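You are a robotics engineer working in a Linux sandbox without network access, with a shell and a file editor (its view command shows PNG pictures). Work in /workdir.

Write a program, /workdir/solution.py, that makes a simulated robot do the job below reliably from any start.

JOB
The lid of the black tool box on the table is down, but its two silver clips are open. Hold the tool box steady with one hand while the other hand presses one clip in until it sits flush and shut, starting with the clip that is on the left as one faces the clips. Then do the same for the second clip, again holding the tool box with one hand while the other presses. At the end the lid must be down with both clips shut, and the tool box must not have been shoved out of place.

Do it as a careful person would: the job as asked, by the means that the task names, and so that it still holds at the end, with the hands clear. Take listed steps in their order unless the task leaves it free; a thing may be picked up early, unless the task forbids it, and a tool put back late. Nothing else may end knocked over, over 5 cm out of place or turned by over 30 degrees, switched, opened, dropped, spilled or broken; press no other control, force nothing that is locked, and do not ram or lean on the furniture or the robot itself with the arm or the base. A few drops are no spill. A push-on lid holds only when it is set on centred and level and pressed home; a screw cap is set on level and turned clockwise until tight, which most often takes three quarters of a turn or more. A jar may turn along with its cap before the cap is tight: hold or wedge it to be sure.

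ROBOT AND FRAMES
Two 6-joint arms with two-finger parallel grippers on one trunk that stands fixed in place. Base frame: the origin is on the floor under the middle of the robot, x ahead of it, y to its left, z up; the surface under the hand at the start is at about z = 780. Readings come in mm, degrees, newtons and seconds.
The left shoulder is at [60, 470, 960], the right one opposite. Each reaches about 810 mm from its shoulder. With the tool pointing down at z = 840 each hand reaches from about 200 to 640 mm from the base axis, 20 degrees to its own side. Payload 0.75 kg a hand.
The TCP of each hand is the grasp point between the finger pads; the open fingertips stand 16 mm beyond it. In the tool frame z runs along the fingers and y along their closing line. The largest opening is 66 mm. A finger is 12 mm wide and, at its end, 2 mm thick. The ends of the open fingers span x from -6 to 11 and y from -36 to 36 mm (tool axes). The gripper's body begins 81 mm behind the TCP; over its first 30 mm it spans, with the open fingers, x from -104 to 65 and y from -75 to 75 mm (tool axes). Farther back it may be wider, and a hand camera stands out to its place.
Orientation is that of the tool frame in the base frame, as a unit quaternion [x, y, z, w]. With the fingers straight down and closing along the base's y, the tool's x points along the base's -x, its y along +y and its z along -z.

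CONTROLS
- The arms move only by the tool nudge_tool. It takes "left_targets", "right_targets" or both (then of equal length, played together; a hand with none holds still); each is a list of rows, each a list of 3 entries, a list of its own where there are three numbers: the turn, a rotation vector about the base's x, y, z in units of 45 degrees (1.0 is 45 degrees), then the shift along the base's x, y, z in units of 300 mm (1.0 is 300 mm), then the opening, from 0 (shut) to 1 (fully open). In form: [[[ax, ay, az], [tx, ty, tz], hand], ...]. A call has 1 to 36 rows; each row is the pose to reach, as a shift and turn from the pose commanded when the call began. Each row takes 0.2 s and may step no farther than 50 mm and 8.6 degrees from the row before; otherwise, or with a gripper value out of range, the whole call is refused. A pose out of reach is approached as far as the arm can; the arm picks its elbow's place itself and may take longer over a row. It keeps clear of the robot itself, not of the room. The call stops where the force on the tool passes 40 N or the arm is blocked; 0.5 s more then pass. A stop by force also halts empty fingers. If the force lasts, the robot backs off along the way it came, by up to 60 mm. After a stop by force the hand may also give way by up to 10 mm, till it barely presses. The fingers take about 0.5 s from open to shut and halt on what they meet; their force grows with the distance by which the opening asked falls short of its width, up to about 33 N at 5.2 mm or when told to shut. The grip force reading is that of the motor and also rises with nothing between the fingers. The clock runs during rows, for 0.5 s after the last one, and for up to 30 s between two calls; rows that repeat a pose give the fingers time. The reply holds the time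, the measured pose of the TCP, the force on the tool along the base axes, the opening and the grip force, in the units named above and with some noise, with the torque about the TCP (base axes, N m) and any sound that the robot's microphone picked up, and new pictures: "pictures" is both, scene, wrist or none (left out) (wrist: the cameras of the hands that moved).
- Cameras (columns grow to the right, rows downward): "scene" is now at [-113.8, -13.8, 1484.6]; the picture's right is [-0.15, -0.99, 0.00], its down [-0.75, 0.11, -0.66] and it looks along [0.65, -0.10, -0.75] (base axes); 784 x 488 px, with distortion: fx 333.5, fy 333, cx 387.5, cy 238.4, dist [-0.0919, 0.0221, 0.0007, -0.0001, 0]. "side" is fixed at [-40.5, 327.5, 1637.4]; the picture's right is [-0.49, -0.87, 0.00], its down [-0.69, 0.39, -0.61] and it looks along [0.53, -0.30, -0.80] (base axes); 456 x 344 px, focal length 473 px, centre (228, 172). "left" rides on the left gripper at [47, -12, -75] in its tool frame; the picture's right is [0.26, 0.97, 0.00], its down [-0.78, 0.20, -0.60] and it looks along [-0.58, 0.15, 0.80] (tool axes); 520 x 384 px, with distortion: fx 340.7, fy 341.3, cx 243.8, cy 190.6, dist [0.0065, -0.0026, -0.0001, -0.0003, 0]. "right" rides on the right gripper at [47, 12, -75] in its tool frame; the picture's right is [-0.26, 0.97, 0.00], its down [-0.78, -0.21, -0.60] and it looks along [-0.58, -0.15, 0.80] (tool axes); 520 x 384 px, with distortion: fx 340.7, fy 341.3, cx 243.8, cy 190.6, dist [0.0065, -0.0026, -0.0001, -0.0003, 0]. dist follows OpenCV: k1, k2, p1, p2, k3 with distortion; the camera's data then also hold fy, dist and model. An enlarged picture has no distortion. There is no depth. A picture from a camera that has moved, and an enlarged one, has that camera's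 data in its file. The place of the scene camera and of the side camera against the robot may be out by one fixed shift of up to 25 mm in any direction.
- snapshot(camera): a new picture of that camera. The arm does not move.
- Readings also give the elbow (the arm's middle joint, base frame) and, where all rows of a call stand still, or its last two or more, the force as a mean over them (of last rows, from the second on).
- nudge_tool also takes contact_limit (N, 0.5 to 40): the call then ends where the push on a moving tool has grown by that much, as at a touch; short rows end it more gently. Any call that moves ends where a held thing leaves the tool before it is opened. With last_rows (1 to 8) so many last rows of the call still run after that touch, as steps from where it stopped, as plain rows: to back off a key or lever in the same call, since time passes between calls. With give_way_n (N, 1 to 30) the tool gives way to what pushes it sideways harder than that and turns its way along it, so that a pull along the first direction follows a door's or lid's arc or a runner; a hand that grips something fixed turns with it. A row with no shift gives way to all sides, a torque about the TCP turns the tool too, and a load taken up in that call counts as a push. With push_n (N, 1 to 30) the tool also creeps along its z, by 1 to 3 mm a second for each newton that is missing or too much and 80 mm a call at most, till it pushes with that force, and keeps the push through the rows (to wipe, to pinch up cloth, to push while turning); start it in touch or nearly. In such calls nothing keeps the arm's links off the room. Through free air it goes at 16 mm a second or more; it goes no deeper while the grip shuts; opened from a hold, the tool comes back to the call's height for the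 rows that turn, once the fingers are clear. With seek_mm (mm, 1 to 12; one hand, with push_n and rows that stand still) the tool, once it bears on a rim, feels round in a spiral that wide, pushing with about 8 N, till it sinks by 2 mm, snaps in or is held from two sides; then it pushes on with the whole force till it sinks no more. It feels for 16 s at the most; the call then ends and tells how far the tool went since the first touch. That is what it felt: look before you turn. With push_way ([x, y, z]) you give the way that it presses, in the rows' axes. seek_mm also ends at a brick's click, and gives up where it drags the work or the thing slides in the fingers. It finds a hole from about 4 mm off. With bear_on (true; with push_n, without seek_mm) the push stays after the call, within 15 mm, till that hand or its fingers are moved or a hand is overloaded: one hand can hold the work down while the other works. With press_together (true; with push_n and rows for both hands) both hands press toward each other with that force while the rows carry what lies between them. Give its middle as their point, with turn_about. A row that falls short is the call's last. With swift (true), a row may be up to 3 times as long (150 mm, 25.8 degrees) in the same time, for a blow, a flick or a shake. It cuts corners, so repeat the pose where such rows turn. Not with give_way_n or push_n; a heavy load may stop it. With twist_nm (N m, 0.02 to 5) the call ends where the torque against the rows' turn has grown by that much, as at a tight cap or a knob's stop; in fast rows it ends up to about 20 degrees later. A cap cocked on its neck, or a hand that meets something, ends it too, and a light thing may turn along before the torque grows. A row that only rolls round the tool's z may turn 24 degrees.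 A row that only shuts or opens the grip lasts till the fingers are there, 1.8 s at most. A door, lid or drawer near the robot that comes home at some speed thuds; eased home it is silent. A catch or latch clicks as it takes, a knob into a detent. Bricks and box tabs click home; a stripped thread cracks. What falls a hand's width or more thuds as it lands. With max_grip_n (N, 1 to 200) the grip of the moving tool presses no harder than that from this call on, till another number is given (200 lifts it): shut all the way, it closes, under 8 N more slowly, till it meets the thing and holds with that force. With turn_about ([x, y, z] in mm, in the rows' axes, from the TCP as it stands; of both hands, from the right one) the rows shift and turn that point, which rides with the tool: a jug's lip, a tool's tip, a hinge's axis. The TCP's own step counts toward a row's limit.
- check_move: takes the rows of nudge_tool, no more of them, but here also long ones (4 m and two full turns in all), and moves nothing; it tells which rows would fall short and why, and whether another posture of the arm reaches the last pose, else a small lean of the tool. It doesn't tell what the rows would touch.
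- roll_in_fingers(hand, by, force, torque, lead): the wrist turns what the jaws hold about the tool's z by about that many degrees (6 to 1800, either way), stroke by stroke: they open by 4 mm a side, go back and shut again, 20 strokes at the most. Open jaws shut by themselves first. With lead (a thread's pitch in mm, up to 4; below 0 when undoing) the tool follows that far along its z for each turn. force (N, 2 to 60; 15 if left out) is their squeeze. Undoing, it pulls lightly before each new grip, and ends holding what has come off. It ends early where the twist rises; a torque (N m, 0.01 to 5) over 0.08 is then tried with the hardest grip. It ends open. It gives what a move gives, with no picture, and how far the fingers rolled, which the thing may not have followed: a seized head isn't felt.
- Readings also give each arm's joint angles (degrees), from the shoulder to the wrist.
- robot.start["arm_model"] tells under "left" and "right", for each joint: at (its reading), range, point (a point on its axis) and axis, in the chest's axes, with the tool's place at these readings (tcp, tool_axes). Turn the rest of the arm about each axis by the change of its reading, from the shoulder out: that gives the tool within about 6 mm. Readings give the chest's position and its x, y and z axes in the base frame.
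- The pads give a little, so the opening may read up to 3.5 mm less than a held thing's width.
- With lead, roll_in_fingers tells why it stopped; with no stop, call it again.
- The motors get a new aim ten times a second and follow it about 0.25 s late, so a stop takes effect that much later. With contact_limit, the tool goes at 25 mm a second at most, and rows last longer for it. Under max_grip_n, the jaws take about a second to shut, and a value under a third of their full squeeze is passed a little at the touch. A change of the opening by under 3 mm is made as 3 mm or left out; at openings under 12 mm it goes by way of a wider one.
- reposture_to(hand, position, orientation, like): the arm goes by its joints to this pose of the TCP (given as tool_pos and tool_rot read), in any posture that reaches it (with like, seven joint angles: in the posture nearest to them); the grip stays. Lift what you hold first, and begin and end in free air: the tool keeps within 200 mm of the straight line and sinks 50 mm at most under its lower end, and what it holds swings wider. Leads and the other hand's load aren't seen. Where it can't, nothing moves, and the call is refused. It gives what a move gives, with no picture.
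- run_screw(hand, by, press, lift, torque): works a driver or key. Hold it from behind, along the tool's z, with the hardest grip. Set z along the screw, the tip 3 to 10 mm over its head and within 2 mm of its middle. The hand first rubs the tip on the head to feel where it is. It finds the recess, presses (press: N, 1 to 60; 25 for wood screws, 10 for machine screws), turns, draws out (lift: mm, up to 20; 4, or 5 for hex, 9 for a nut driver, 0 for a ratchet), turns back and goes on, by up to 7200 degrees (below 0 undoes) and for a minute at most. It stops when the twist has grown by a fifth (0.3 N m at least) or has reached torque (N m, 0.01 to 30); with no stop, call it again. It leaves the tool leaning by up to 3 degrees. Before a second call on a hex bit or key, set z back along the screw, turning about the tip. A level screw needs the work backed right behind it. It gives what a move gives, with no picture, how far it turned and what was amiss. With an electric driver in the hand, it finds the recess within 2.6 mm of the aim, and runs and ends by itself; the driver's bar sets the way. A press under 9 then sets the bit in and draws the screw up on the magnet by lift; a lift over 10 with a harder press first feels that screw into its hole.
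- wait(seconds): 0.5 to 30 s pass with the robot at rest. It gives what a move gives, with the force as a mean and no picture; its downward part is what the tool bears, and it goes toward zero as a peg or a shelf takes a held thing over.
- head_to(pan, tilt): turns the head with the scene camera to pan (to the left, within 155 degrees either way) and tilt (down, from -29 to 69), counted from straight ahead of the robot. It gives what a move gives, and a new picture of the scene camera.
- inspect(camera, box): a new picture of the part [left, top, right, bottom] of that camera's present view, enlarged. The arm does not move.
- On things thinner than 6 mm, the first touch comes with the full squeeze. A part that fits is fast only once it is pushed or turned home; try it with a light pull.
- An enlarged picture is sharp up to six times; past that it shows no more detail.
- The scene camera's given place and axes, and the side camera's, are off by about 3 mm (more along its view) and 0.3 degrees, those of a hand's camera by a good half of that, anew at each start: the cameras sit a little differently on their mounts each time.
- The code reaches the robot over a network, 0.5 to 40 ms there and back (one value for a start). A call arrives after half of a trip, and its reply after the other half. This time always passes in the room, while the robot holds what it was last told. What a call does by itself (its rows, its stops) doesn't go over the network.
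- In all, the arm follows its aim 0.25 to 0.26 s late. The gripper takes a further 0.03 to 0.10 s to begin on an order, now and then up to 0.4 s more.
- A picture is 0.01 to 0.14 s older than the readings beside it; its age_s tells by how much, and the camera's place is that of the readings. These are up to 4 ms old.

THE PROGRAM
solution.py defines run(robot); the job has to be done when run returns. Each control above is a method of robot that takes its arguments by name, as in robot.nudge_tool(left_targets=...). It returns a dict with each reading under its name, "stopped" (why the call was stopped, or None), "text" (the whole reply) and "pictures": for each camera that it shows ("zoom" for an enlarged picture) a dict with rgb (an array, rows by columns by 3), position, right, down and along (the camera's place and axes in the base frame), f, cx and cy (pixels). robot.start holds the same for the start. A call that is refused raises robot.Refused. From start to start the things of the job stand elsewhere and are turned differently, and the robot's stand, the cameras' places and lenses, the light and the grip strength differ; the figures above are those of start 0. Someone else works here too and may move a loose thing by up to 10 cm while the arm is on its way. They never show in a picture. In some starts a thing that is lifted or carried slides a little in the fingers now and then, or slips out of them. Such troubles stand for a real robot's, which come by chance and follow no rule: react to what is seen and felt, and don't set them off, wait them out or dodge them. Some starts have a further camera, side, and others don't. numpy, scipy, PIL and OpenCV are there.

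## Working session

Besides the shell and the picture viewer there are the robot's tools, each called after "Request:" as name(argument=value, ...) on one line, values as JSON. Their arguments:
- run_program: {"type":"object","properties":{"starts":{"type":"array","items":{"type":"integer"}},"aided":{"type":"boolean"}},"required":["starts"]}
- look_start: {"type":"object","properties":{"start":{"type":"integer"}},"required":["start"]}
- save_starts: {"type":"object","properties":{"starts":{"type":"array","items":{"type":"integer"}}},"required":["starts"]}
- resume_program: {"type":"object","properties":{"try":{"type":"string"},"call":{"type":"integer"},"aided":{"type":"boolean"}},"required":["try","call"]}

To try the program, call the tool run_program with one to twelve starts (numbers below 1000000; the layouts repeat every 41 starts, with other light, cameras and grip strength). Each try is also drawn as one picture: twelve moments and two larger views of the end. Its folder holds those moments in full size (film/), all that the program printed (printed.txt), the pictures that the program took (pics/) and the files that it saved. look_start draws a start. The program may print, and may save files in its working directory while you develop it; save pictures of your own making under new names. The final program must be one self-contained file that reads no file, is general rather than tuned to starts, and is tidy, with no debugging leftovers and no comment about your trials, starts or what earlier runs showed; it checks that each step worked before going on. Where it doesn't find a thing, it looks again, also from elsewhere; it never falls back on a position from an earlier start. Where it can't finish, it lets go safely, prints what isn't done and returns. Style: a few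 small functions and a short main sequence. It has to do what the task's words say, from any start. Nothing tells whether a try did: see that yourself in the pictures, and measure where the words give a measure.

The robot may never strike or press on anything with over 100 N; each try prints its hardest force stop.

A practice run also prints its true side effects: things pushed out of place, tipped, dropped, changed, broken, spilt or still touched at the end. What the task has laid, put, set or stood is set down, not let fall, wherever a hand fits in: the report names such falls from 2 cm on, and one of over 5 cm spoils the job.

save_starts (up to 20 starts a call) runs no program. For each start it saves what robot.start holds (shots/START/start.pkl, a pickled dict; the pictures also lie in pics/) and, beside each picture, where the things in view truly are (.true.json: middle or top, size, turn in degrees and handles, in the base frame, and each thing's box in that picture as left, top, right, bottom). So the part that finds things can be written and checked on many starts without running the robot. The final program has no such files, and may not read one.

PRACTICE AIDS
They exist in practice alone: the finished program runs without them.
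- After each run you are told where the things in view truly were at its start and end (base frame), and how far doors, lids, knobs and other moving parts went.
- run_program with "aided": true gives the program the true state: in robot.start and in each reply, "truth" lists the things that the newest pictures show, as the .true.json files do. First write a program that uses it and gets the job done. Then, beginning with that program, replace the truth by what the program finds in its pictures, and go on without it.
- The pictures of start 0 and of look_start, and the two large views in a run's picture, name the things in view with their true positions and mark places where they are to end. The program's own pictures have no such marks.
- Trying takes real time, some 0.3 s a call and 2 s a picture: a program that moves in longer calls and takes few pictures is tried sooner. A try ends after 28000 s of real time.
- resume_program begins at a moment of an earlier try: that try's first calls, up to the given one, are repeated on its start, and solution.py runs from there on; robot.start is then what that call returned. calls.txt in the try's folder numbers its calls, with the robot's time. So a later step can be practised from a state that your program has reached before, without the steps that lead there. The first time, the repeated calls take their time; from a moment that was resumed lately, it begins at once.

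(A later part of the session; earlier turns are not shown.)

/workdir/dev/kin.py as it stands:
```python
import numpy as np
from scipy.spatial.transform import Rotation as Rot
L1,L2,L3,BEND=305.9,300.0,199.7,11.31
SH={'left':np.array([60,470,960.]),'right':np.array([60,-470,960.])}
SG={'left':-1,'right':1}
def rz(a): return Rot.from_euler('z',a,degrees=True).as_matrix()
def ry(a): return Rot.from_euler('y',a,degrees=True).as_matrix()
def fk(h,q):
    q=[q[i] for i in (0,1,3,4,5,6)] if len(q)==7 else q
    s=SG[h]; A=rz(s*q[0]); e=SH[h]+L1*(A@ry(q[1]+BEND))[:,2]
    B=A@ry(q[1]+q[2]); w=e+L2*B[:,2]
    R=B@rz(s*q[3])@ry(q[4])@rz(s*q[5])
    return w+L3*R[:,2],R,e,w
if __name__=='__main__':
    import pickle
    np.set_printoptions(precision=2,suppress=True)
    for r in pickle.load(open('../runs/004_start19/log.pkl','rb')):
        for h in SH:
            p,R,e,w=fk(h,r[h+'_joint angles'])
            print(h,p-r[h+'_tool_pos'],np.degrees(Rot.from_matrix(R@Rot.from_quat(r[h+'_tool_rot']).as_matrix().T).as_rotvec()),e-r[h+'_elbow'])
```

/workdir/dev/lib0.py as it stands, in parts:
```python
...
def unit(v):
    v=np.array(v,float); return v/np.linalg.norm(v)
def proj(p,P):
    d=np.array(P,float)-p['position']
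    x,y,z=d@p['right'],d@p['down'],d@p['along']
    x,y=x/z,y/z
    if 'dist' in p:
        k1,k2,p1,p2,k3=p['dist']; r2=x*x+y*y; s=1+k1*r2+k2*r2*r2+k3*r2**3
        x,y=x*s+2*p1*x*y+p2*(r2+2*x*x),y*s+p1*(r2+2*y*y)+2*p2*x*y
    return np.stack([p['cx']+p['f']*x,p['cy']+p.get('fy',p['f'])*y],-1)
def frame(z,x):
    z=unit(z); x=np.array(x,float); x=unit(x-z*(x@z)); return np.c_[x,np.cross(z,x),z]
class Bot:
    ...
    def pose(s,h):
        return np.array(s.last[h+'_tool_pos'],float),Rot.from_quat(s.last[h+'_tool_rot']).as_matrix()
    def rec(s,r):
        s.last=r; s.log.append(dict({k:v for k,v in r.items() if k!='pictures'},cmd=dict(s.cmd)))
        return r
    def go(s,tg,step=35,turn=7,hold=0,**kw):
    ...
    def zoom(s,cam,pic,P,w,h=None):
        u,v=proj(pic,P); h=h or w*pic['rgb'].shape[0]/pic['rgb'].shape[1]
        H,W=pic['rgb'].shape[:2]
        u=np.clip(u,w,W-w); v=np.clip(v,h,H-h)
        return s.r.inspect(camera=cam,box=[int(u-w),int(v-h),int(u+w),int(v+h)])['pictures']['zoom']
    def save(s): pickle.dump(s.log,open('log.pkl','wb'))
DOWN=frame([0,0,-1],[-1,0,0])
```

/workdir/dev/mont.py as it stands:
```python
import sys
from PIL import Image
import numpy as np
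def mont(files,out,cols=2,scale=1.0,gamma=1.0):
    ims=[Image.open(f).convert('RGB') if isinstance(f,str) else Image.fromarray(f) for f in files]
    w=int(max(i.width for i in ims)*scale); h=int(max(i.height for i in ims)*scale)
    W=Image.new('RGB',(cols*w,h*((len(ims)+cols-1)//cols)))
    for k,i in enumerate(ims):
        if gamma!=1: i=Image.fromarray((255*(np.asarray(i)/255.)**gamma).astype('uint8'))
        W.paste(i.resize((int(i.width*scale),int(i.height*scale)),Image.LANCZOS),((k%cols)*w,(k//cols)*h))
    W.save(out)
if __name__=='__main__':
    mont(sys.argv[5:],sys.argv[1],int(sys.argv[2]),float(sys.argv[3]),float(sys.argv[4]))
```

View /workdir/pics/m.png

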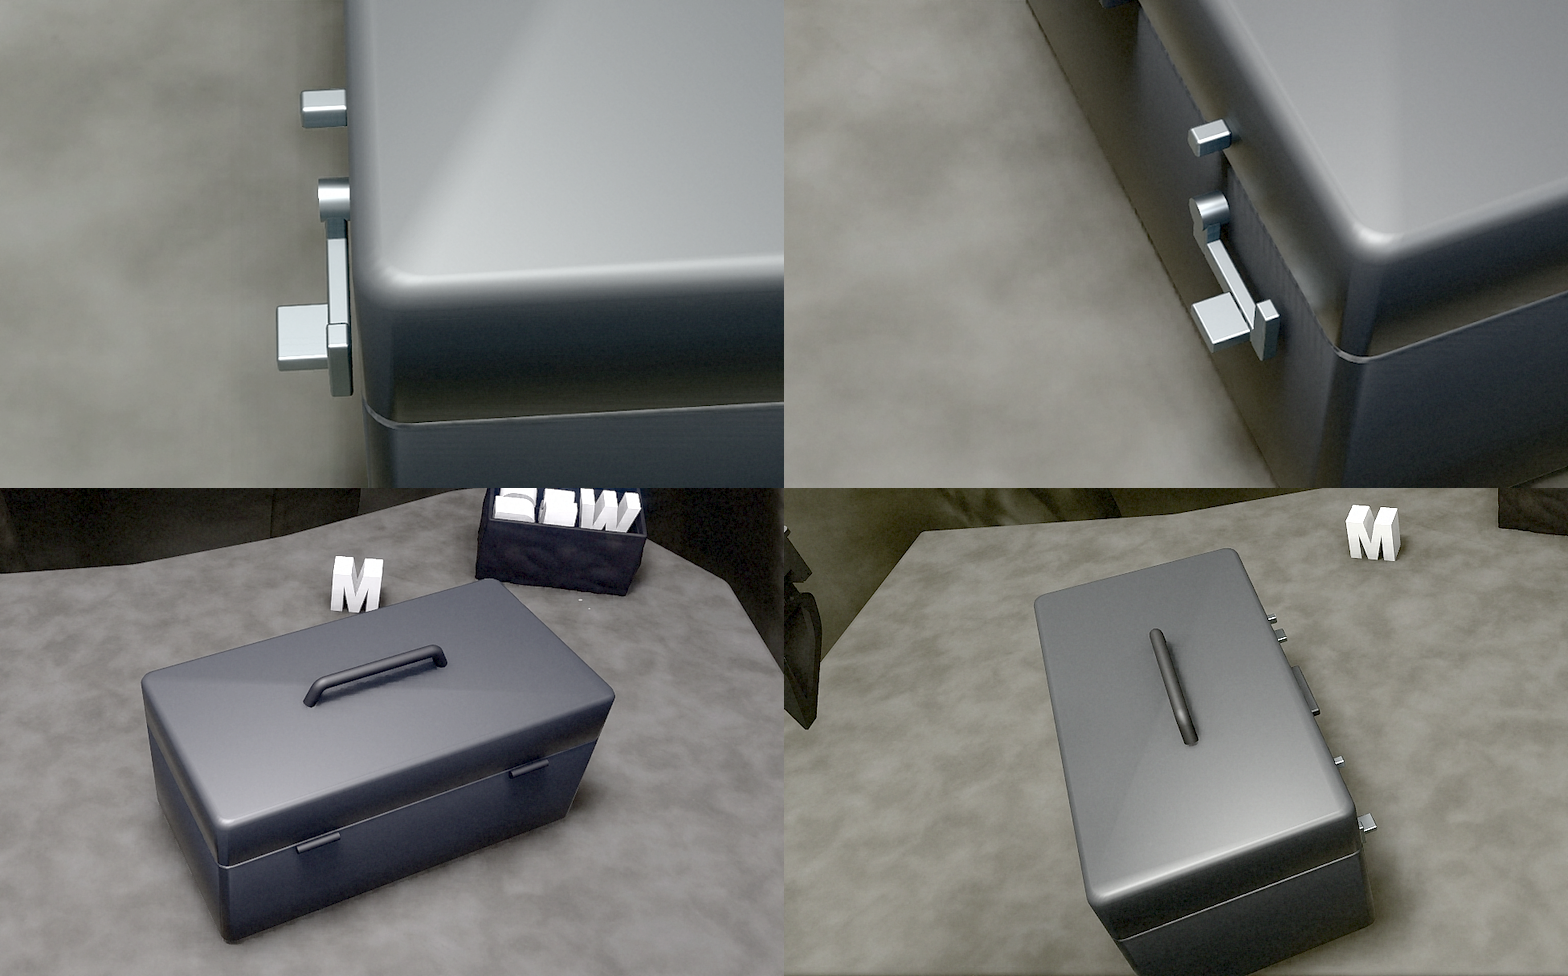

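```bash
cd /workdir/dev; cat > ba.py <<'E'
from lib0 import *
from scipy.optimize import least_squares
def cam(f):
    d=json.load(open(f)); return {k:(np.array(v) if isinstance(v,list) else v) for k,v in d.items()}
TR={19:(508,-82,-90),5:(461,-72.7,-176.4),13:(498,-89,-158.2),9:(493,-121,113.6),10:(447,287,25.4)}
def W(s,u,n,z):
    x,y,a=TR[s]; a=np.radians(a)
    return np.array([x+u*np.cos(a)+n*np.sin(a),y+u*np.sin(a)-n*np.cos(a),z])
P=dict(t0=135,t1=155,tn=131,tz0=861,tz1=867,h0=110,h1=116,b0=157,b1=164,bz0=861,bz1=884,p0=106,p1=114,pz0=914,pz1=922,pn=120,face=107,lt=40,ltn=122,ltz=913,hu=60,hz=960,hn=0,gu0=100,gu1=140,gn=-104)
A=cam('../runs/003_start19/pics/002_zoom.json');B=cam('../runs/005_start5/pics/006_zoom.json');C=cam('../runs/005_start13/pics/006_zoom.json');D=cam('../runs/003_start19/pics/004_zoom.json')
obs=[]
def add(s,c,sg,L,off=(0,0),w=1):
    for e,uv in L: obs.append((s,c,sg,e,np.array(uv)-off,w))
add(19,A,-1,[('t1,h1,tz1',(286,324)),('t0,h1,tz1',(348,318)),('t0,tn,tz1',(351,357)),('t1,tn,tz1',(289,363)),('t1,tn,tz0',(292,377)),('t0,tn,tz0',(354,371)),
 ('b1,h0,bz1',(241,275)),('b0,h0,bz1',(267,272)),('b1,h1,bz1',(243,289)),('b0,h1,bz1',(270,286)),('b1,h1,bz0',(256,343)),('b0,h1,bz0',(281,340)),
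 ('p1,face,pz1',(399,153)),('p0,face,pz1',(427,150)),('p1,pn,pz1',(403,187)),('p0,pn,pz1',(430,184)),('p1,pn,pz0',(407,204)),('p0,pn,pz0',(433,201)),('110,h1,878',(438,282)),
 ('lt,face,ltz',(696,137))])
add(5,B,1,[('t0,tn,tz1',(276,305)),('t0,h1,tz1',(327,305)),('t1,tn,tz1',(277,360)),('t1,h1,tz1',(328,359)),('t1,tn,tz0',(279,371)),('t1,h1,tz0',(329,370)),
 ('b0,h1,bz1',(327,324)),('b0,h0,bz1',(349,324)),('b1,h1,bz1',(327,346)),('b1,h0,bz1',(350,346)),('b1,h1,bz0',(331,396)),('b1,h0,bz0',(353,395)),
 ('p0,pn,pz1',(301,90)),('p0,face,pz1',(346,89)),('p1,pn,pz1',(300,109)),('p1,face,pz1',(346,108)),('p1,pn,pz0',(303,128)),('p1,face,pz0',(347,127)),('110,h1,878',(319,200))])
add(13,C,1,[('t0,tn,tz1',(1191,305)),('t0,h1,tz1',(1230,291)),('t1,tn,tz1',(1214,342)),('t1,h1,tz1',(1253,329)),('t1,tn,tz0',(1214,353)),
 ('b0,h1,bz1',(1256,304)),('b0,h0,bz1',(1271,298)),('b1,h1,bz1',(1265,318)),('b1,h0,bz1',(1280,313)),('b1,h1,bz0',(1262,361)),('b1,h0,bz0',(1277,356)),
 ('p0,pn,pz1',(1188,130)),('p0,face,pz1',(1222,118)),('p1,pn,pz1',(1196,142)),('p1,face,pz1',(1231,131)),('p1,pn,pz0',(1196,157)),('p1,face,pz0',(1230,146)),('110,h1,878',(1198,216))],(784,0))
add(19,D,1,[('-lt,face,ltz',(382,328)),('lt,face,ltz',(468,318)),('-lt,ltn,ltz',(384,338)),('lt,ltn,ltz',(470,327)),('t1,tn,tz1',(611,357)),('-t1,tn,tz1',(242,405)),('110,pn,pz1',(563,308)),('-110,pn,pz1',(286,343))])
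keys=list(P); SS=[19,5,13]
def res(x):
    p=dict(zip(keys,x)); r=[]
    for s,c,sg,e,uv,w in obs:
        u,n,z=eval(e,{},p); k=len(keys)+3*SS.index(s)
        r+=list((proj(c,W(s,sg*u,n,z)+x[k:k+3])-uv)*w)
    r+=[(x[i]-P[k])*0.01 for i,k in enumerate(keys)]+[10*((p['t0']+p['t1'])/2-145),10*((p['h1']+p['tn'])/2-124.),10*((p['tz0']+p['tz1'])/2-864)]+list(0.02*x[len(keys):])
    return r
s=least_squares(res,list(P.values())+[0]*9)
print({k:round(float(v),1) for k,v in zip(keys,s.x)}); print(s.x[len(keys):].reshape(-1,3)); print(np.std(s.fun))
E
python3 ba.py
python3 - <<'E'
import json,glob,numpy as np
out=[]
for i in range(31):
    th={}
    for f in glob.glob(f'/workdir/shots/{i}/pics/*.true.json'):
        for t in json.load(open(f))['things']: th[t['name']]=t
    L,R=th['left tool box hook'],th['right tool box hook']
    u=np.array(R['handles'][0])-L['handles'][0]+np.array(R['centre'])-L['centre']+np.array(R['pivot'])-L['pivot'];u=u/np.linalg.norm(u);n=np.array([u[1],-u[0],0]);c=np.array(th['tool box']['centre'])
    F=lambda p:[(p-c)@u,(p-c)@n,p[2]]
    out.append([F(np.array(p)) for p in (R['pivot'],R['centre'],R['handles'][0],th['tool box lid']['centre'],th['tool box lid']['pivot'],th['tool box lid']['handles'][0])])
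print(np.round(np.mean(out,0),1))
E
```

```text
{'t0': 136.5, 't1': 153.6, 'tn': 130.8, 'tz0': 861.0, 'tz1': 867.1, 'h0': 111.4, 'h1': 117.2, 'b0': 155.4, 'b1': 162.4, 'bz0': 861.6, 'bz1': 884.8, 'p0': 106.7, 'p1': 113.5, 'pz0': 914.4, 'pz1': 921.7, 'pn': 121.1, 'face': 109.1, 'lt': 34.3, 'ltn': 119.6, 'ltz': 913.5, 'hu': 60.0, 'hz': 960.0, 'hn': 0.0, 'gu0': 100.0, 'gu1': 140.0, 'gn': -104.0}
[[  9.88 -10.46  -4.66]
 [  3.87  17.25  -3.09]
 [  3.84 -17.59  -0.44]]
0.9723603898126761
[[ 1.100e+02  1.134e+02  8.780e+02]
 [ 1.320e+02  1.150e+02  8.700e+02]
 [ 1.450e+02  1.243e+02  8.640e+02]
 [-0.000e+00  5.300e+00  9.460e+02]
 [-1.000e-01 -1.037e+02  9.040e+02]
 [-1.000e-01  1.164e+02  9.100e+02]]
```

```bash
cd /workdir/dev; cat > model0.py <<'E'
from lib0 import *
import cv2
from scipy.ndimage import map_coordinates
from scipy.optimize import least_squares
# box frame: x along the box, y toward the back, z up from the table ; origin under the middle of the body
G=dict(hl=200.,hd=105.,top=180.,r=9.,seam=124.,hu=55.,hu0=66.,hz=202.,hr=6.,hy=0.,off=3.4)
def capsule_sil(A,B,r,eye,quad=None,step=6):
    A,B=np.array(A,float),np.array(B,float); L=np.linalg.norm(B-A); t=(B-A)/L
    S=A+np.outer(np.linspace(0.05,0.95,max(2,int(L/step))),B-A)
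    v=eye-A; v=v-t*(v@t); d=np.linalg.norm(v); v/=d; w=np.cross(t,v); out=[]
    for sg in(1,-1):
        m=v*r/d+sg*w*np.sqrt(1-(r/d)**2)
        if quad is None or all(m@q>=0 for q in quad): out.append((S+r*m,np.tile(t,(len(S),1))))
    return out
def edges(g,eye,n=None):
    X,Y,Z=np.eye(3); a,b,c,r=g['hl']-g['r'],g['hd']-g['r'],g['top']-g['r'],g['r']; E={}
    for s in(1,-1):
        E['tl',s]=capsule_sil([-a,s*b,c],[a,s*b,c],r,eye,[s*Y,Z],10.001)
        E['ts',s]=capsule_sil([s*a,-b,c],[s*a,b,c],r,eye,[s*X,Z],10.001)
        for s2 in(1,-1): E['v',s,s2]=capsule_sil([s*a,s2*b,40],[s*a,s2*b,c],r,eye,[s*X,s2*Y],10.001)
        if eye[1]*s>g['hd']+40: E['sl',s]=capsule_sil([-a,s*g['hd'],g['seam']],[a,s*g['hd'],g['seam']],1e-3,eye,None,10.001)[:1]
        if eye[0]*s>g['hl']+40: E['ss',s]=capsule_sil([s*g['hl'],-b,g['seam']],[s*g['hl'],b,g['seam']],1e-3,eye,None,10.001)[:1]
        E['leg',s]=capsule_sil([s*g['hu'],g['hy'],g['hz']],[s*g['hu0'],g['hy'],g['top']],g['hr'],eye,None,4)
    E['h']=capsule_sil([-g['hu'],g['hy'],g['hz']],[g['hu'],g['hy'],g['hz']],g['hr'],eye,None,8)
    return E
def truth_pose(T,off=3.4):
    L,R=T['left tool box hook'],T['right tool box hook']
    u=np.array(R['handles'][0])-L['handles'][0]+np.array(R['centre'])-L['centre']+np.array(R['pivot'])-L['pivot'];u=u/np.linalg.norm(u);n=np.array([u[1],-u[0],0])
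    c=np.mean([np.array(T['tool box']['centre'])]+[(np.array(L[k])+R[k])/2-n*d for k,d in(('pivot',113.4),('centre',115))],0)+off*n
    return np.array([c[0],c[1],780.]),np.c_[u,-n,[0,0,1]]
def draw(pic,pts,scale=1,gamma=.6):
    im=(255*(pic['rgb']/255.)**gamma).astype('uint8'); im=cv2.resize(im,None,fx=scale,fy=scale,interpolation=cv2.INTER_CUBIC)
    for q in pts:
        if np.all(np.abs(q)<5000): cv2.circle(im,tuple(np.round(((q+.0)*scale-.5)*16).astype(int)),16,(255,0,0),-1,cv2.LINE_AA,4)
    return im
if __name__=='__main__':
    from mont import mont
    ims=[]
    for s,o in((19,(9.9,-10.5,-4.7)),(5,(3.9,17.2,-3.1)),(13,(3.8,-17.6,-.4))):
        D=pickle.load(open(f'../runs/005_start{s}/data.pkl','rb')); c,R=truth_pose(D['truth']); c=c+o
        for k in('box','right'):
            pic=D[k]; E=edges(G,R.T@(pic['position']-c))
            P=np.concatenate([p for e in E.values() for p,t in e])
            ims.append(draw(pic,proj(pic,P@R.T+c)))
    mont(ims[:4],'../pics/m.png')
E
python3 model0.py
```

```text
(no output)
```

View /workdir/pics/m.png

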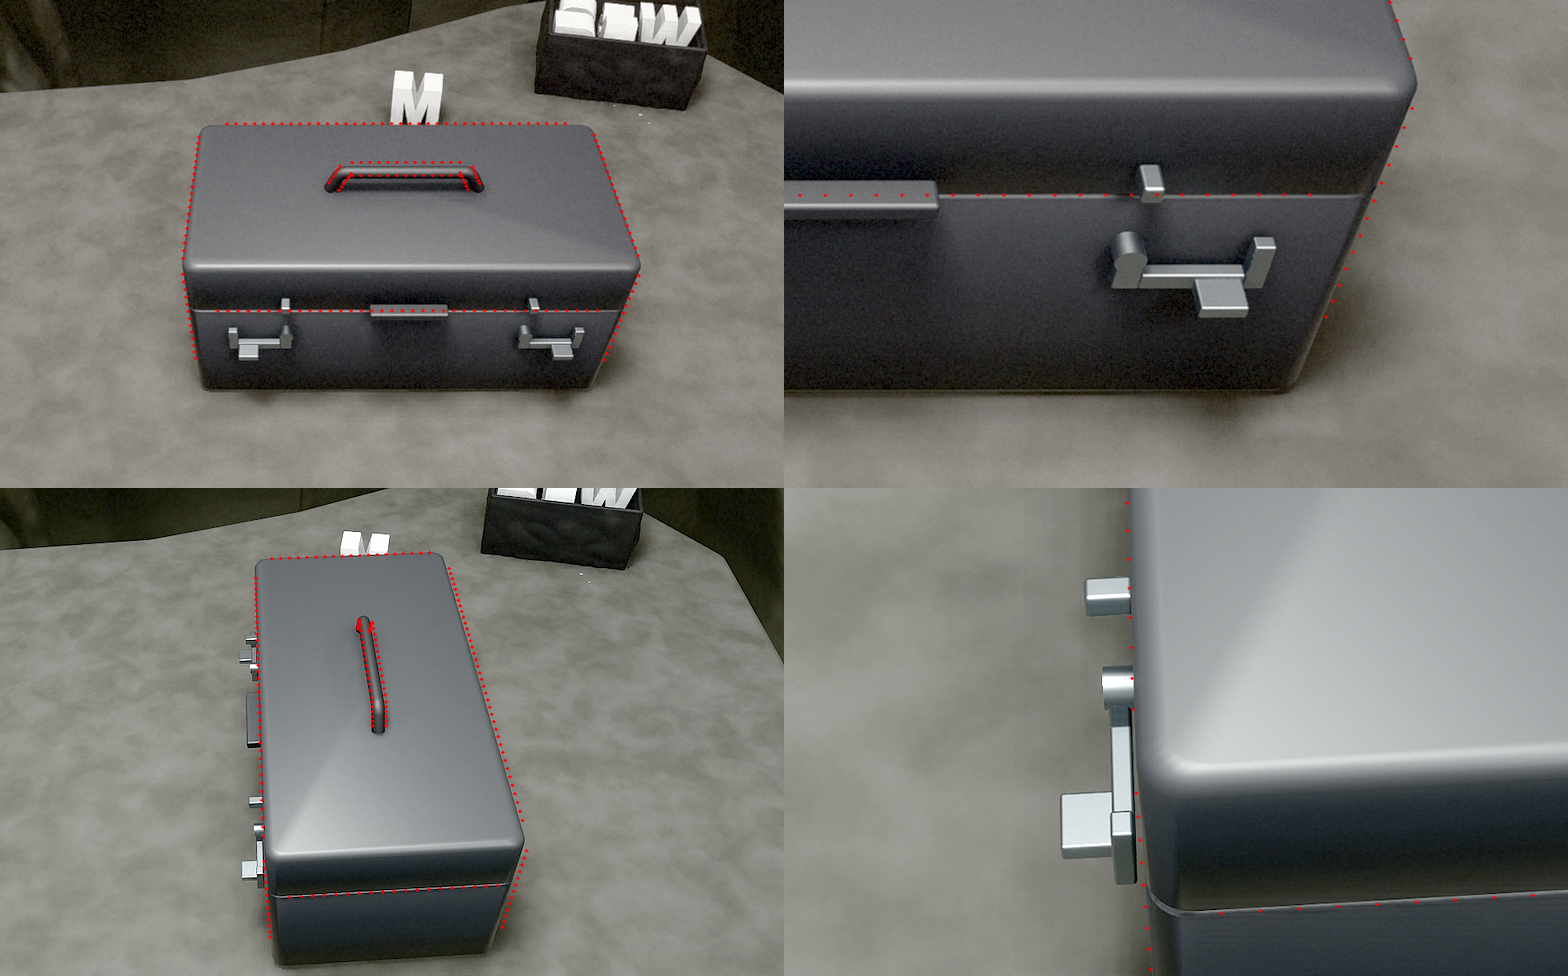

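```bash
cd /workdir/dev; cat > feas.py <<'E'
import numpy as np, json, glob
from scipy.spatial.transform import Rotation as Rot
from kin import *
from model0 import truth_pose
def truth(i):
    th={}
    for f in glob.glob(f'/workdir/shots/{i}/pics/*.true.json'):
        for t in json.load(open(f))['things']: th[t['name']]=t
    return th
def ring(z,x0,x1,y0,y1,n=5):
    a=np.linspace(x0,x1,n);b=np.linspace(y0,y1,n)
    return [(x,y,z) for x in a for y in(y0,y1)]+[(x,y,z) for y in b for x in(x0,x1)]
def hull():  # origin at the tip
    P=[]
    for d in np.arange(0,86,5):
        P+=ring(-d,-min(6+d*.35,29),min(6+d*.33,26),-min(2+d*.42,24),min(2+d*.42,24),3)
    for d in(86,98,111): P+=ring(-d,-30,25 if d<105 else 32,-75,75,9)
    for d in(82,104): P+=ring(-d,20,65,-20,20,4)
    for d in(112,130,150): P+=ring(-d,-104,11,-23,23,6)
    for d in(180,216): P+=ring(-d,-22,22,-30,30,3)
    return np.array(P)
H=hull()
def sdf(P,r=9):
    q=np.abs(P-[0,0,78])-np.array([200-r,105-r,100-r])
    return np.minimum(np.linalg.norm(np.maximum(q,0),axis=-1)+np.minimum(q.max(-1),0)-r,P[...,2]-10)
if __name__=='__main__':
    Rs=Rot.random(60000,random_state=0).as_matrix().astype('f4'); Rs=Rs[Rs[:,2,2]<0.3]
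    ok={}
    for sg in(-1,1):
      for nn in(119,126):
        tip=np.array([sg*148,-nn,76.])
        good=np.concatenate([sdf(np.einsum('nij,pj->npi',R,H)+tip).min(1)>1 for R in np.array_split(Rs,30)])
        ok[sg,nn]=tip-215.7*Rs[good][:,:,2]
    for i in range(31):
        T=truth(i); c,R=truth_pose(T); s=f"{i:2d} yaw {T['tool box']['yaw']:5.0f}"
        worst=0
        for sg in(-1,1):
            s+=' |'+'LR'[sg>0]; best=1e9
            for h in SH:
                d=[np.linalg.norm(ok[sg,nn]@R.T+c-SH[h],axis=1).min() for nn in(119,126)]
                s+=f' {h[0]} {d[0]:4.0f} {d[1]:4.0f}'; best=min(best,d[0])
            worst=max(worst,best)
        print(s,'  worst %.0f'%worst,'***' if worst>600 else '')
E
python3 feas.py
```

```text
 0 yaw   170 |L l  454  448 r  840  828 |R l  193  189 r  725  707   worst 454 
 1 yaw   -55 |L l  275  271 r  416  410 |R l  603  597 r  343  336   worst 343 
 2 yaw   177 |L l  449  445 r  767  762 |R l  237  231 r  619  598   worst 449 
 3 yaw   106 |L l  747  739 r  660  638 |R l  474  451 r  777  766   worst 660 ***
 4 yaw  -115 |L l  268  261 r  681  671 |R l  352  346 r  355  353   worst 352 
 5 yaw  -176 |L l  471  467 r  728  722 |R l  290  284 r  542  519   worst 471 
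 6 yaw    18 |L l  735  718 r  212  209 |R l  802  793 r  489  484   worst 489 
 7 yaw   -14 |L l  619  598 r  201  195 |R l  841  836 r  387  383   worst 387 
 8 yaw    72 |L l  676  663 r  461  446 |R l  605  592 r  768  763   worst 605 ***
 9 yaw   114 |L l  797  787 r  720  706 |R l  488  468 r  753  746   worst 720 ***
10 yaw    25 |L l  498  480 r  451  447 |R l  618  611 r  705  701   worst 618 ***
11 yaw    69 |L l  763  754 r  371  351 |R l  632  614 r  654  649   worst 632 ***
12 yaw  -137 |L l  325  318 r  637  627 |R l  349  343 r  324  305   worst 325 
13 yaw  -158 |L l  451  445 r  677  669 |R l  356  349 r  409  386   worst 451 
14 yaw    71 |L l  797  785 r  454  435 |R l  687  670 r  731  725   worst 687 ***
15 yaw   -90 |L l  396  391 r  506  501 |R l  617  613 r  317  311   worst 396 
16 yaw   -31 |L l  395  375 r  310  304 |R l  667  661 r  351  344   worst 351 
17 yaw  -129 |L l  370  363 r  565  555 |R l  443  437 r  233  225   worst 370 
18 yaw   -90 |L l  314  309 r  569  565 |R l  520  516 r  350  344   worst 350 
19 yaw   -90 |L l  314  309 r  421  417 |R l  566  561 r  202  197   worst 314 
20 yaw   -90 |L l  322  316 r  632  628 |R l  505  501 r  411  405   worst 411 
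21 yaw  -160 |L l  418  412 r  640  633 |R l  340  333 r  403  379   worst 418 
22 yaw  -101 |L l  269  264 r  457  450 |R l  492  489 r  176  172   worst 269 
23 yaw   144 |L l  583  573 r  759  742 |R l  261  260 r  736  725   worst 583 
24 yaw     1 |L l  639  616 r  243  238 |R l  808  803 r  467  463   worst 467 
25 yaw   -13 |L l  432  410 r  354  348 |R l  666  661 r  481  476   worst 481 
26 yaw    26 |L l  570  549 r  427  424 |R l  688  677 r  700  695   worst 688 ***
27 yaw    71 |L l  787  780 r  404  384 |R l  650  631 r  673  668   worst 650 ***
28 yaw  -141 |L l  396  390 r  719  709 |R l  352  345 r  396  380   worst 396 
29 yaw   -76 |L l  215  213 r  438  434 |R l  512  507 r  240  234   worst 240 
30 yaw   144 |L l  560  550 r  849  834 |R l  227  219 r  838  828   worst 560 
```

```bash
cd /workdir/dev; cat >> kin.py <<'E'
E
python3 - <<'E'
import re
s=open('/workdir/dev/kin.py').read()
s=s[:s.index("if __name__")]+'''
def ik(h,p,R,near=None):
    s=SG[h]; w=p-L3*R[:,2]-SH[h]; d=np.linalg.norm(w)
    a0=np.degrees(np.arctan2(w[1],w[0]))
    c=np.clip((d*d-L1*L1-L2*L2)/(2*L1*L2),-1,1); b=np.arccos(c)
    up=np.degrees(np.arctan2(np.hypot(w[0],w[1]),w[2])-np.arctan2(L2*np.sin(b),L1+L2*c))
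    q1=up-BEND; q2=np.degrees(b)+BEND
    M=(rz(a0)@ry(q1+q2)).T@R
    a,bb,cc=Rot.from_matrix(M).as_euler('ZYZ',degrees=True)
    wr=lambda x:(x+180)%360-180
    S=[np.array([s*a0,q1,q2,s*a,bb,s*cc]),np.array([s*a0,q1,q2,s*wr(a+180),-bb,s*wr(cc+180)])]
    if near is None: return S
    near=np.array([near[i] for i in (0,1,3,4,5,6)]) if len(near)==7 else near
    return min(S,key=lambda q:np.abs(q-near).sum())
def q6(r,h): return np.array(r[h+'_joint angles'])[[0,1,3,4,5,6]]
def jac(h,q):
    p,R,_,_=fk(h,q); J=np.zeros((6,6))
    for i in range(6):
        d=np.array(q,float); d[i]+=1e-3; p2,R2,_,_=fk(h,d)
        J[:3,i]=(p2-p)/1000/np.radians(1e-3); J[3:,i]=Rot.from_matrix(R2@R.T).as_rotvec()/np.radians(1e-3)
    return J
'''
open('/workdir/dev/kin.py','w').write(s)
E
cat > e3.py <<'E'
def run(robot):
    b=Bot(robot)
    b.go({'left':(np.array([330,250,1100.]),DOWN,0),'right':(np.array([330,-250,1100.]),DOWN,0)})
    rng=np.random.default_rng(0)
    for h in ('left','right'):
        q=ik(h,*b.cmd[h],b.last[h+'_joint angles']); q[4]-=30; q[3]+=20
        b.go({h:(*fk(h,q)[:2],0)})
    Q={h:ik(h,*b.cmd[h],b.last[h+'_joint angles']) for h in SH}
    for d in [3,3,0,0,-.3,-.3,-.3,-.3,-.5,-.5,-1,-1,-2,-3,0,.5,.5,.5,.5,1,1,1,1,-4,4,-4]:
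        for h in Q: Q[h]=Q[h]+d*np.array([1,-1,-1,2,2,2])*(.7)
        r=b.go({h:(*fk(h,Q[h])[:2],0) for h in Q},step=15,turn=3)
        s=f'{d:4}'
        for h in Q:
            q=q6(r,h); tau=jac(h,q).T@np.r_[r[h+'_wrist_force'],r[h+'_moment']]
            s+=f' {h[0]} e{q-Q[h]} t{tau}'
        print(s)
    b.save()
E
cat lib0.py kin.py e3.py > ../solution.py
```

```text
(no output)
```

Request:
run_program(starts=[19])

```text
start 19: the program ran to its end; ended at 30 s after 29 calls; force stops 0; side effects: none; picture: runs/006_start19/film.png
truly, at the start (base frame, mm): tool box middle [508.0, -82.0, 842.0], turned -90.0 degrees; left tool box hook middle [393.0, 50.0, 870.0], turned to 90.0 degrees (shut 0.0, open 90.0); right tool box hook middle [393.0, -214.0, 870.0], turned to 90.0 degrees (shut 0.0, open 90.0); tool box lid middle [503.0, -82.0, 946.0], turned to -0.0 degrees (shut 0.0, open 105.0)
truly, at the end (base frame, mm): tool box middle [508.0, -82.0, 842.0], turned -90.0 degrees; left tool box hook middle [393.0, 50.0, 870.0], turned to 90.0 degrees (shut 0.0, open 90.0); right tool box hook middle [393.0, -214.0, 870.0], turned to 90.0 degrees (shut 0.0, open 90.0); tool box lid middle [503.0, -82.0, 946.0], turned to -0.0 degrees (shut 0.0, open 105.0)
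truly, parts that move: left tool box hook turns from 0 (shut) to 90 (open) degrees: 90 at the start, 90 to 90 on the way, 90 at the end; right tool box hook turns from 0 (shut) to 90 (open) degrees: 90 at the start, 90 to 90 on the way, 90 at the end; tool box lid turns from 0 (shut) to 105 (open) degrees: -0 at the start, -0 to -0 on the way, -0 at the end
-1.31  0.36  0.1   0.07]
  -1 l e[ 0.07 -0.47 -1.13  0.28  0.6   0.71] t[ 0.07 -2.55 -2.96  0.68 -0.79  0.08] r e[ 0.17 -0.67 -0.03 -0.02 -0.1   0.71] t[ 0.25 -2.25 -2.27  0.64 -0.34  0.08]
  -2 l e[-0.23 -0.87 -0.63  0.58  0.5   0.41] t[ 0.3  -2.13 -1.96  0.55 -0.34  0.06] r e[ 0.17 -0.67  0.17  0.08 -0.3   0.51] t[ 0.47 -2.12 -2.2   0.67 -0.36  0.08]
  -3 l e[-0.13 -0.47 -1.13  0.68  0.8   0.01] t[ 0.59 -3.06 -3.31  0.75 -0.81  0.08] r e[ 0.07 -0.47 -0.23  0.38  0.1   0.11] t[ 0.1  -2.6  -2.58  0.45 -0.45  0.06]
   0 l e[-0.13 -0.47 -1.13  0.68  0.8   0.01] t[-0.21 -2.69 -2.93  0.39 -0.73  0.06] r e[ 0.07 -0.37 -0.23  0.08  0.1   0.11] t[-0.32 -1.74 -1.22  0.12  0.13  0.01]
 0.5 l e[-0.38 -0.12 -0.78  0.28  0.5  -0.29] t[-0.    0.48  1.5  -0.29  0.64 -0.05] r e[-0.18 -0.02  0.12 -0.12 -0.2  -0.09] t[-0.34  0.52  2.05 -0.54  0.95 -0.11]
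 0.5 l e[-0.23  0.23 -0.53  0.08  0.5   0.01] t[ 0.22  2.34  5.03 -0.69  2.41 -0.04] r e[-0.23  0.33  0.47 -0.12 -0.4  -0.09] t[ 0.33  1.75  3.14 -0.38  1.24 -0.02]
 0.5 l e[-0.28  0.58 -0.88 -0.22  0.8   0.21] t[ 0.11  3.14  4.81 -0.75  1.92 -0.07] r e[-0.18  0.68  0.42 -0.52 -0.2   0.11] t[-0.69  2.66  3.66 -0.9   1.21 -0.11]
 0.5 l e[-0.13  0.93 -0.53 -0.02  0.2   0.31] t[-0.31  0.76 -1.18 -0.16 -1.32 -0.11] r e[-0.33  1.03  0.67  0.28 -0.5  -0.19] t[-0.08  2.8   2.53 -0.38  0.36 -0.02]
   1 l e[-0.43  1.43 -0.33 -0.02  0.5  -0.09] t[-0.53  3.77  2.9  -0.85  0.17 -0.11] r e[-0.13  1.23  0.97 -0.12 -0.8  -0.09] t[-0.59  3.18  1.61 -0.61 -0.56 -0.08]
   1 l e[-0.33  1.23 -0.13 -0.02  0.1   0.41] t[-0.46  4.09  3.47 -0.86  0.46 -0.01] r e[-0.03  1.23  0.57 -0.52 -0.5   0.31] t[-0.07  3.09  2.39 -0.62  0.07 -0.08]
   1 l e[-0.13  1.43 -0.43 -0.32  0.2   0.41] t[ 0.28  3.91  3.35 -0.65  0.48 -0.11] r e[ 0.07  1.13  0.67 -0.72 -0.7   0.21] t[-0.64  3.34  2.5  -0.83  0.03 -0.06]
   1 l e[-0.13  1.53 -0.33 -0.12  0.1   0.41] t[-0.46  3.76  3.51 -0.98  0.62 -0.06] r e[-0.13  1.43 -0.03 -0.62  0.1   0.41] t[-0.17  2.99  2.44 -0.72  0.14 -0.08]
  -4 l e[ 0.27 -0.47 -1.33  0.28  0.8   0.81] t[ 0.02 -2.53 -2.89  0.57 -0.74  0.07] r e[ 0.27 -0.57 -0.13 -0.02  0.3   0.71] t[-0.23 -2.33 -2.41  0.41 -0.46  0.09]
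   4 l e[-0.13  1.43 -0.63 -0.22  0.2   0.61] t[-0.21  3.6   3.18 -0.85  0.47 -0.1 ] r e[-0.13  1.03  1.27 -0.22 -0.9   0.01] t[-0.2   3.43  2.97 -0.79  0.32 -0.07]
  -4 l e[-0.03 -0.67 -0.73  0.58  0.5   0.41] t[-0.07 -2.8  -3.11  0.56 -0.77  0.07] r e[ 0.37 -0.77  0.07 -0.22 -0.    0.61] t[ 0.6  -2.29 -2.07  0.69 -0.17  0.08]
```

```bash
cd /workdir/dev; cat > lib1.py <<'E'
def truth_pose(T,off=3.4):
    L,R=T['left tool box hook'],T['right tool box hook']
    u=np.array(R['handles'][0])-L['handles'][0]+np.array(R['centre'])-L['centre']+np.array(R['pivot'])-L['pivot'];u=u/np.linalg.norm(u);n=np.array([u[1],-u[0],0])
    c=np.mean([np.array(T['tool box']['centre'])]+[(np.array(L[k])+R[k])/2-n*d for k,d in(('pivot',113.4),('centre',115))],0)+off*n
    return np.array([c[0],c[1],780.]),np.c_[u,-n,[0,0,1]]
def tips(b,h):
    p,R=b.pose(h); return p+16*R[:,2]
def settle(b,h,tip,R,g=0,n=3,**kw):
    p=tip-16*R[:,2]
    b.go({h:(p+b.__dict__.setdefault('bias',{}).get(h,0),R,g)},**kw)
    for k in range(n):
        e=p-b.pose(h)[0]
        if np.linalg.norm(e)<1.5: break
        b.go({h:(b.cmd[h][0]+.8*e,R,g)})
    b.bias[h]=b.cmd[h][0]-p
def tell(r):
    return {t['name'][:5]+t['name'][-4:]:(t.get('now') if 'now' in t else (t['centre'],t['yaw'])) for t in r.get('truth',[])}
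E
cat > e4.py <<'E'
def run(robot):
    b=Bot(robot)
    T={t['name']:t for t in robot.start['truth']}; c,B=truth_pose(T); W=lambda *p:c+B@np.array(p,float)
    sc=robot.start['pictures']['scene']
    b.go({'left':(np.array([280,150,1080.]),DOWN,0),'right':(W(130,0,260),DOWN,0)})
    b.go({'right':(W(130,0,180+16+15),DOWN,0)})
    r=b.rec(robot.nudge_tool(right_targets=[[[0,0,0],[0,0,0],0]]*12,push_n=10,bear_on=True,pictures='wrist')); print(r['text'])
    z=B@unit([0.3,np.sin(.85),-np.cos(.85)])
    pics=[]
    for x in ([0,0,-1],[0,1,0],[0,-1,0],[0,1,0]):
        R=frame(z,x)
        settle(b,'left',W(-146,-116,55)-35*z+[0,0,20],R)
        pics.append(robot.snapshot(camera='left')['pictures']['left']); print(b.last['left_joint angles'])
    pickle.dump(pics,open('pics.pkl','wb'))
    for P in [(-146,-112,55),(-146,-112,70),(-147,-112,85),(-146,-112,100),(-141,-112,115),(-134,-112,127),(-126,-112,132),(-120,-112,132),(-114,-112,132),(-108,-112,132),(-150,-150,150)]:
        settle(b,'left',W(*P),R,n=1,step=8)
        r=robot.snapshot(camera='left')
        print(P,B.T@(tips(b,'left')-c),B.T@b.last['left_wrist_force'],b.last['right_wrist_force'],tell(r),[l for l in b.last['text'].split('\n') if 'sound' in l or 'click' in l])
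        if P[0] in(-147,-120): b.zoom('scene',sc,W(-146,-112,100),62)
    b.save()
E
cat lib0.py kin.py lib1.py e4.py > ../solution.py
```

```text
(no output)
```

Request:
run_program(starts=[19], aided=true)

```text
start 19: the program ran to its end; ended at 45 s after 56 calls; force stops 0; side effects: tool box lid is still touched; picture: runs/007_start19/film.png
truly, at the start (base frame, mm): tool box middle [508.0, -82.0, 842.0], turned -90.0 degrees; left tool box hook middle [393.0, 50.0, 870.0], turned to 90.0 degrees (shut 0.0, open 90.0); right tool box hook middle [393.0, -214.0, 870.0], turned to 90.0 degrees (shut 0.0, open 90.0); tool box lid middle [503.0, -82.0, 946.0], turned to -0.0 degrees (shut 0.0, open 105.0)
truly, at the end (base frame, mm): tool box middle [514.0, -89.0, 842.0], turned -89.0 degrees; left tool box hook middle [397.0, 28.0, 900.0], turned to 0.0 degrees (shut 0.0, open 90.0); right tool box hook middle [400.0, -223.0, 870.0], turned to 90.0 degrees (shut 0.0, open 90.0); tool box lid middle [508.0, -90.0, 946.0], turned to -0.0 degrees (shut 0.0, open 105.0); letter m middle [861.0, -138.0, 810.0], turned -98.0 degrees
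truly, parts that move: left tool box hook turns from 0 (shut) to 90 (open) degrees: 90 at the start, -0 to 90 on the way, 0 at the end; right tool box hook turns from 0 (shut) to 90 (open) degrees: 90 at the start, 90 to 90 on the way, 90 at the end; tool box lid turns from 0 (shut) to 105 (open) degrees: -0 at the start, -0 to -0 on the way, -0 at the end
-13.3   5.4] [7.1, 5.2, 15.5] {'tool  box': ([509.0, -82.0, 842.0], -90.0), 'left hook': 90.0, 'righthook': 90.0, 'tool  lid': -0.0, 'letteer m': ([861.0, -138.0, 810.0], -98.0)} []
(-146, -112, 70) [-148.75 -115.48   52.87] [  0.7  -5.3 -14.9] [6.2, 3.4, 15.3] {'tool  box': ([509.0, -82.0, 842.0], -90.0), 'left hook': 88.1, 'righthook': 90.0, 'tool  lid': -0.0, 'letteer m': ([861.0, -138.0, 810.0], -98.0)} []
(-147, -112, 85) [-147.03 -113.92   69.69] [  9.   -1.  -13.2] [5.2, 4.3, 16.5] {'tool  box': ([510.0, -82.0, 842.0], -90.0), 'left hook': 64.4, 'righthook': 90.0, 'tool  lid': -0.0, 'letteer m': ([861.0, -138.0, 810.0], -98.0)} []
(-146, -112, 100) [-146.63 -111.63   88.35] [ 13.5   6.2 -10. ] [3.5, 3.4, 15.3] {'tool  box': ([510.0, -82.0, 842.0], -90.0), 'left hook': 37.4, 'righthook': 90.0, 'tool  lid': -0.0, 'letteer m': ([861.0, -138.0, 810.0], -98.0)} []
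(-141, -112, 115) [-146.03 -110.61   99.92] [12.6  7.6 -9.5] [5.7, 3.9, 16.1] {'tool  box': ([510.0, -82.0, 842.0], -90.0), 'left hook': 25.1, 'righthook': 90.0, 'tool  lid': -0.0, 'letteer m': ([861.0, -138.0, 810.0], -98.0)} []
(-134, -112, 127) [-145.98 -111.23  104.19] [ 1.2  2.5 -9.8] [2.9, 3.0, 15.4] {'tool  box': ([510.0, -82.0, 842.0], -90.0), 'left hook': 21.4, 'righthook': 90.0, 'tool  lid': -0.0, 'letteer m': ([861.0, -138.0, 810.0], -98.0)} []
(-126, -112, 132) [-140.05 -111.38  109.93] [-7.4 -2.6 -7.7] [2.4, 2.4, 14.5] {'tool  box': ([510.0, -82.0, 842.0], -90.0), 'left hook': 6.7, 'righthook': 90.0, 'tool  lid': -0.0, 'letteer m': ([861.0, -138.0, 810.0], -98.0)} []
(-120, -112, 132) [-137.01 -111.6   112.4 ] [-21.8 -10.4  -2.6] [4.2, 2.5, 16.9] {'tool  box': ([510.0, -82.0, 842.0], -90.0), 'left hook': -0.0, 'righthook': 90.0, 'tool  lid': -0.0, 'letteer m': ([861.0, -138.0, 810.0], -98.0)} []
(-114, -112, 132) [-133.42 -110.44  112.28] [-30.2 -13.7  -2. ] [3.7, 0.1, 15.0] {'tool  box': ([512.0, -85.0, 842.0], -90.0), 'left hook': -0.0, 'righthook': 90.0, 'tool  lid': -0.0, 'letteer m': ([861.0, -138.0, 810.0], -98.0)} []
(-108, -112, 132) [-128.11 -109.48  112.07] [-31.  -12.9   1.6] [12.3, 2.6, 17.9] {'tool  box': ([513.0, -89.0, 842.0], -89.0), 'left hook': -0.0, 'righthook': 90.0, 'tool  lid': -0.0, 'letteer m': ([861.0, -138.0, 810.0], -98.0)} []
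(-150, -150, 150) [-155.63 -150.33  140.72] [ -2.5  -0.3 -11.2] [9.8, 1.2, 17.0] {'tool  box': ([514.0, -89.0, 842.0], -89.0), 'left hook': 0.0, 'righthook': 90.0, 'tool  lid': -0.0, 'letteer m': ([861.0, -138.0, 810.0], -98.0)} []
```

```bash
cd /workdir; head -c 3000 runs/007_start19/printed.txt | cut -c1-260 | grep -v "^left_\|^chest"; python3 - <<'E'
import pickle,glob,sys
sys.path.insert(0,'dev')
from mont import mont
P=pickle.load(open('runs/007_start19/pics.pkl','rb'))
L=sorted(glob.glob('runs/007_start19/pics/*left.png'));Z=sorted(glob.glob('runs/007_start19/pics/*zoom.png'));Rr=sorted(glob.glob('runs/007_start19/pics/*right.png'))
mont([p['rgb'] for p in P[:3]]+[L[6],L[8],L[12],L[-1],Rr[-1]],'pics/m.png',4,.9,.7)
for r in pickle.load(open('runs/007_start19/log.pkl','rb')):
    for l in r['text'].split('\n'):
        if not any(l.startswith(k) for k in('time','left','right','chest','head')): print(r['time_s'],l)
print(r.keys())
E
```

```text
time_s: 5.6
right_tool_pos: [502.8, -212.2, 974.5]
right_tool_rot: [0.001, 1.0, 0.003, 0.002]
right_wrist_force: [11.2, 8.3, 16.2]
right_mean force: [15.15, 9.38, 12.95]
right_still pressing with: 10
right_moment: [-0.37, 0.39, 0.0]
right_grip_width: 0.0
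right_grip_force: 25.7
right_joint angles: [30.1, 32.6, 0.0, 58.7, 0.2, 88.5, 30.1]
right_elbow: [243.0, -364.0, 1180.9]
right joints allow a turn about the tool's z of: [140.0, -200.0]
head pan, tilt: [-9.9, 55.6]
[66.0, 18.5, 0.0, 117.0, -86.7, 32.3, 117.4]
[65.2, 18.6, 0.0, 115.1, -79.2, 31.4, 32.5]
[66.8, 19.3, 0.0, 115.7, -84.2, 35.0, -140.3]
[66.5, 19.4, 0.0, 117.0, -88.0, 34.2, -172.3]
(-146, -112, 55) [-145.71 -115.18   53.84] [-14.  -13.3   5.4] [7.1, 5.2, 15.5] {'tool  box': ([509.0, -82.0, 842.0], -90.0), 'left hook': 90.0, 'righthook': 90.0, 'tool  lid': -0.0, 'letteer m': ([861.0, -138.0, 810.0], -98.0)} []
(-146, -112, 70) [-148.75 -115.48   52.87] [  0.7  -5.3 -14.9] [6.2, 3.4, 15.3] {'tool  box': ([509.0, -82.0, 842.0], -90.0), 'left hook': 88.1, 'righthook': 90.0, 'tool  lid': -0.0, 'letteer m': ([861.0, -138.0, 810.0], -98.0)} []
(-147, -112, 85) [-147.03 -113.92   69.69] [  9.   -1.  -13.2] [5.2, 4.3, 16.5] {'tool  box': ([510.0, -82.0, 842.0], -90.0), 'left hook': 64.4, 'righthook': 90.0, 'tool  lid': -0.0, 'letteer m': ([861.0, -138.0, 810.0], -98.0)} []
(-146, -112, 100) [-146.63 -111.63   88.35] [ 13.5   6.2 -10. ] [3.5, 3.4, 15.3] {'tool  box': ([510.0, -82.0, 842.0], -90.0), 'left hook': 37.4, 'righthook': 90.0, 'tool  lid': -0.0, 'letteer m': ([861.0, -138.0, 810.0], -98.0)} []
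(-141, -112, 115) [-146.03 -110.61   99.92] [12.6  7.6 -9.5] [5.7, 3.9, 16.1] {'tool  box': ([510.0, -82.0, 842.0], -90.0), 'left hook': 25.1, 'righthook': 90.0, 'tool  lid': -0.0, 'letteer m': ([861.0, -138.0, 810.0], -98.0)} []
(-134, -112, 127) [-145.98 -111.23  104.19] [ 1.2  2.5 -9.8] [2.9, 3.0, 15.4] {'tool  box': ([510.0, -82.0, 842.0], -90.0), 'left hook': 21.4, 'righthook': 90.0, 'tool  lid': -0.0, 'letteer m': ([861.0, -138.0, 810.0], -98.0)} []
(-126, -112, 132) [-140.05 -111.38  109.93] [-7.4 -2.6 -7.7] [2.4, 2.4, 14.5] {'tool  box': ([510.0, -82.0, 842.0], -90.0), 'left hook': 6.7, 'righthook': 90.0, 'tool  lid': -0.0, 'letteer m': ([861.0, -138.0, 810.0], -98.0)} []
(-120, -112, 132) [-137.01 -111.6   112.4 ] [-21.8 -10.4  -2.6] [4.2, 2.5, 16.9] {'tool  box': ([510.0, -82.0, 842.0], -90.0), 'left hook': -0.0, 'righthook': 90.0, 'tool  lid': -0.0, 'letteer m': ([861.0, -138.0, 810.0], -98.0)} []
(-114, -112, 132) [-133.42 -110.44  112.28] [-30.2 -13.7  -2. ] [3
dict_keys(['stopped', 'text', 'time_s', 'left_tool_pos', 'left_tool_rot', 'left_wrist_force', 'left_moment', 'left_grip_width', 'left_grip_force', 'left_joint angles', 'left_elbow', 'right_tool_pos', 'right_tool_rot', 'right_wrist_force', 'right_still pressing with', 'right_moment', 'right_grip_width', 'right_grip_force', 'right_joint angles', 'right_elbow', "left joints allow a turn about the tool's z of", 'chest position', 'chest axes', 'head pan, tilt', 'truth', 'cmd'])
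```

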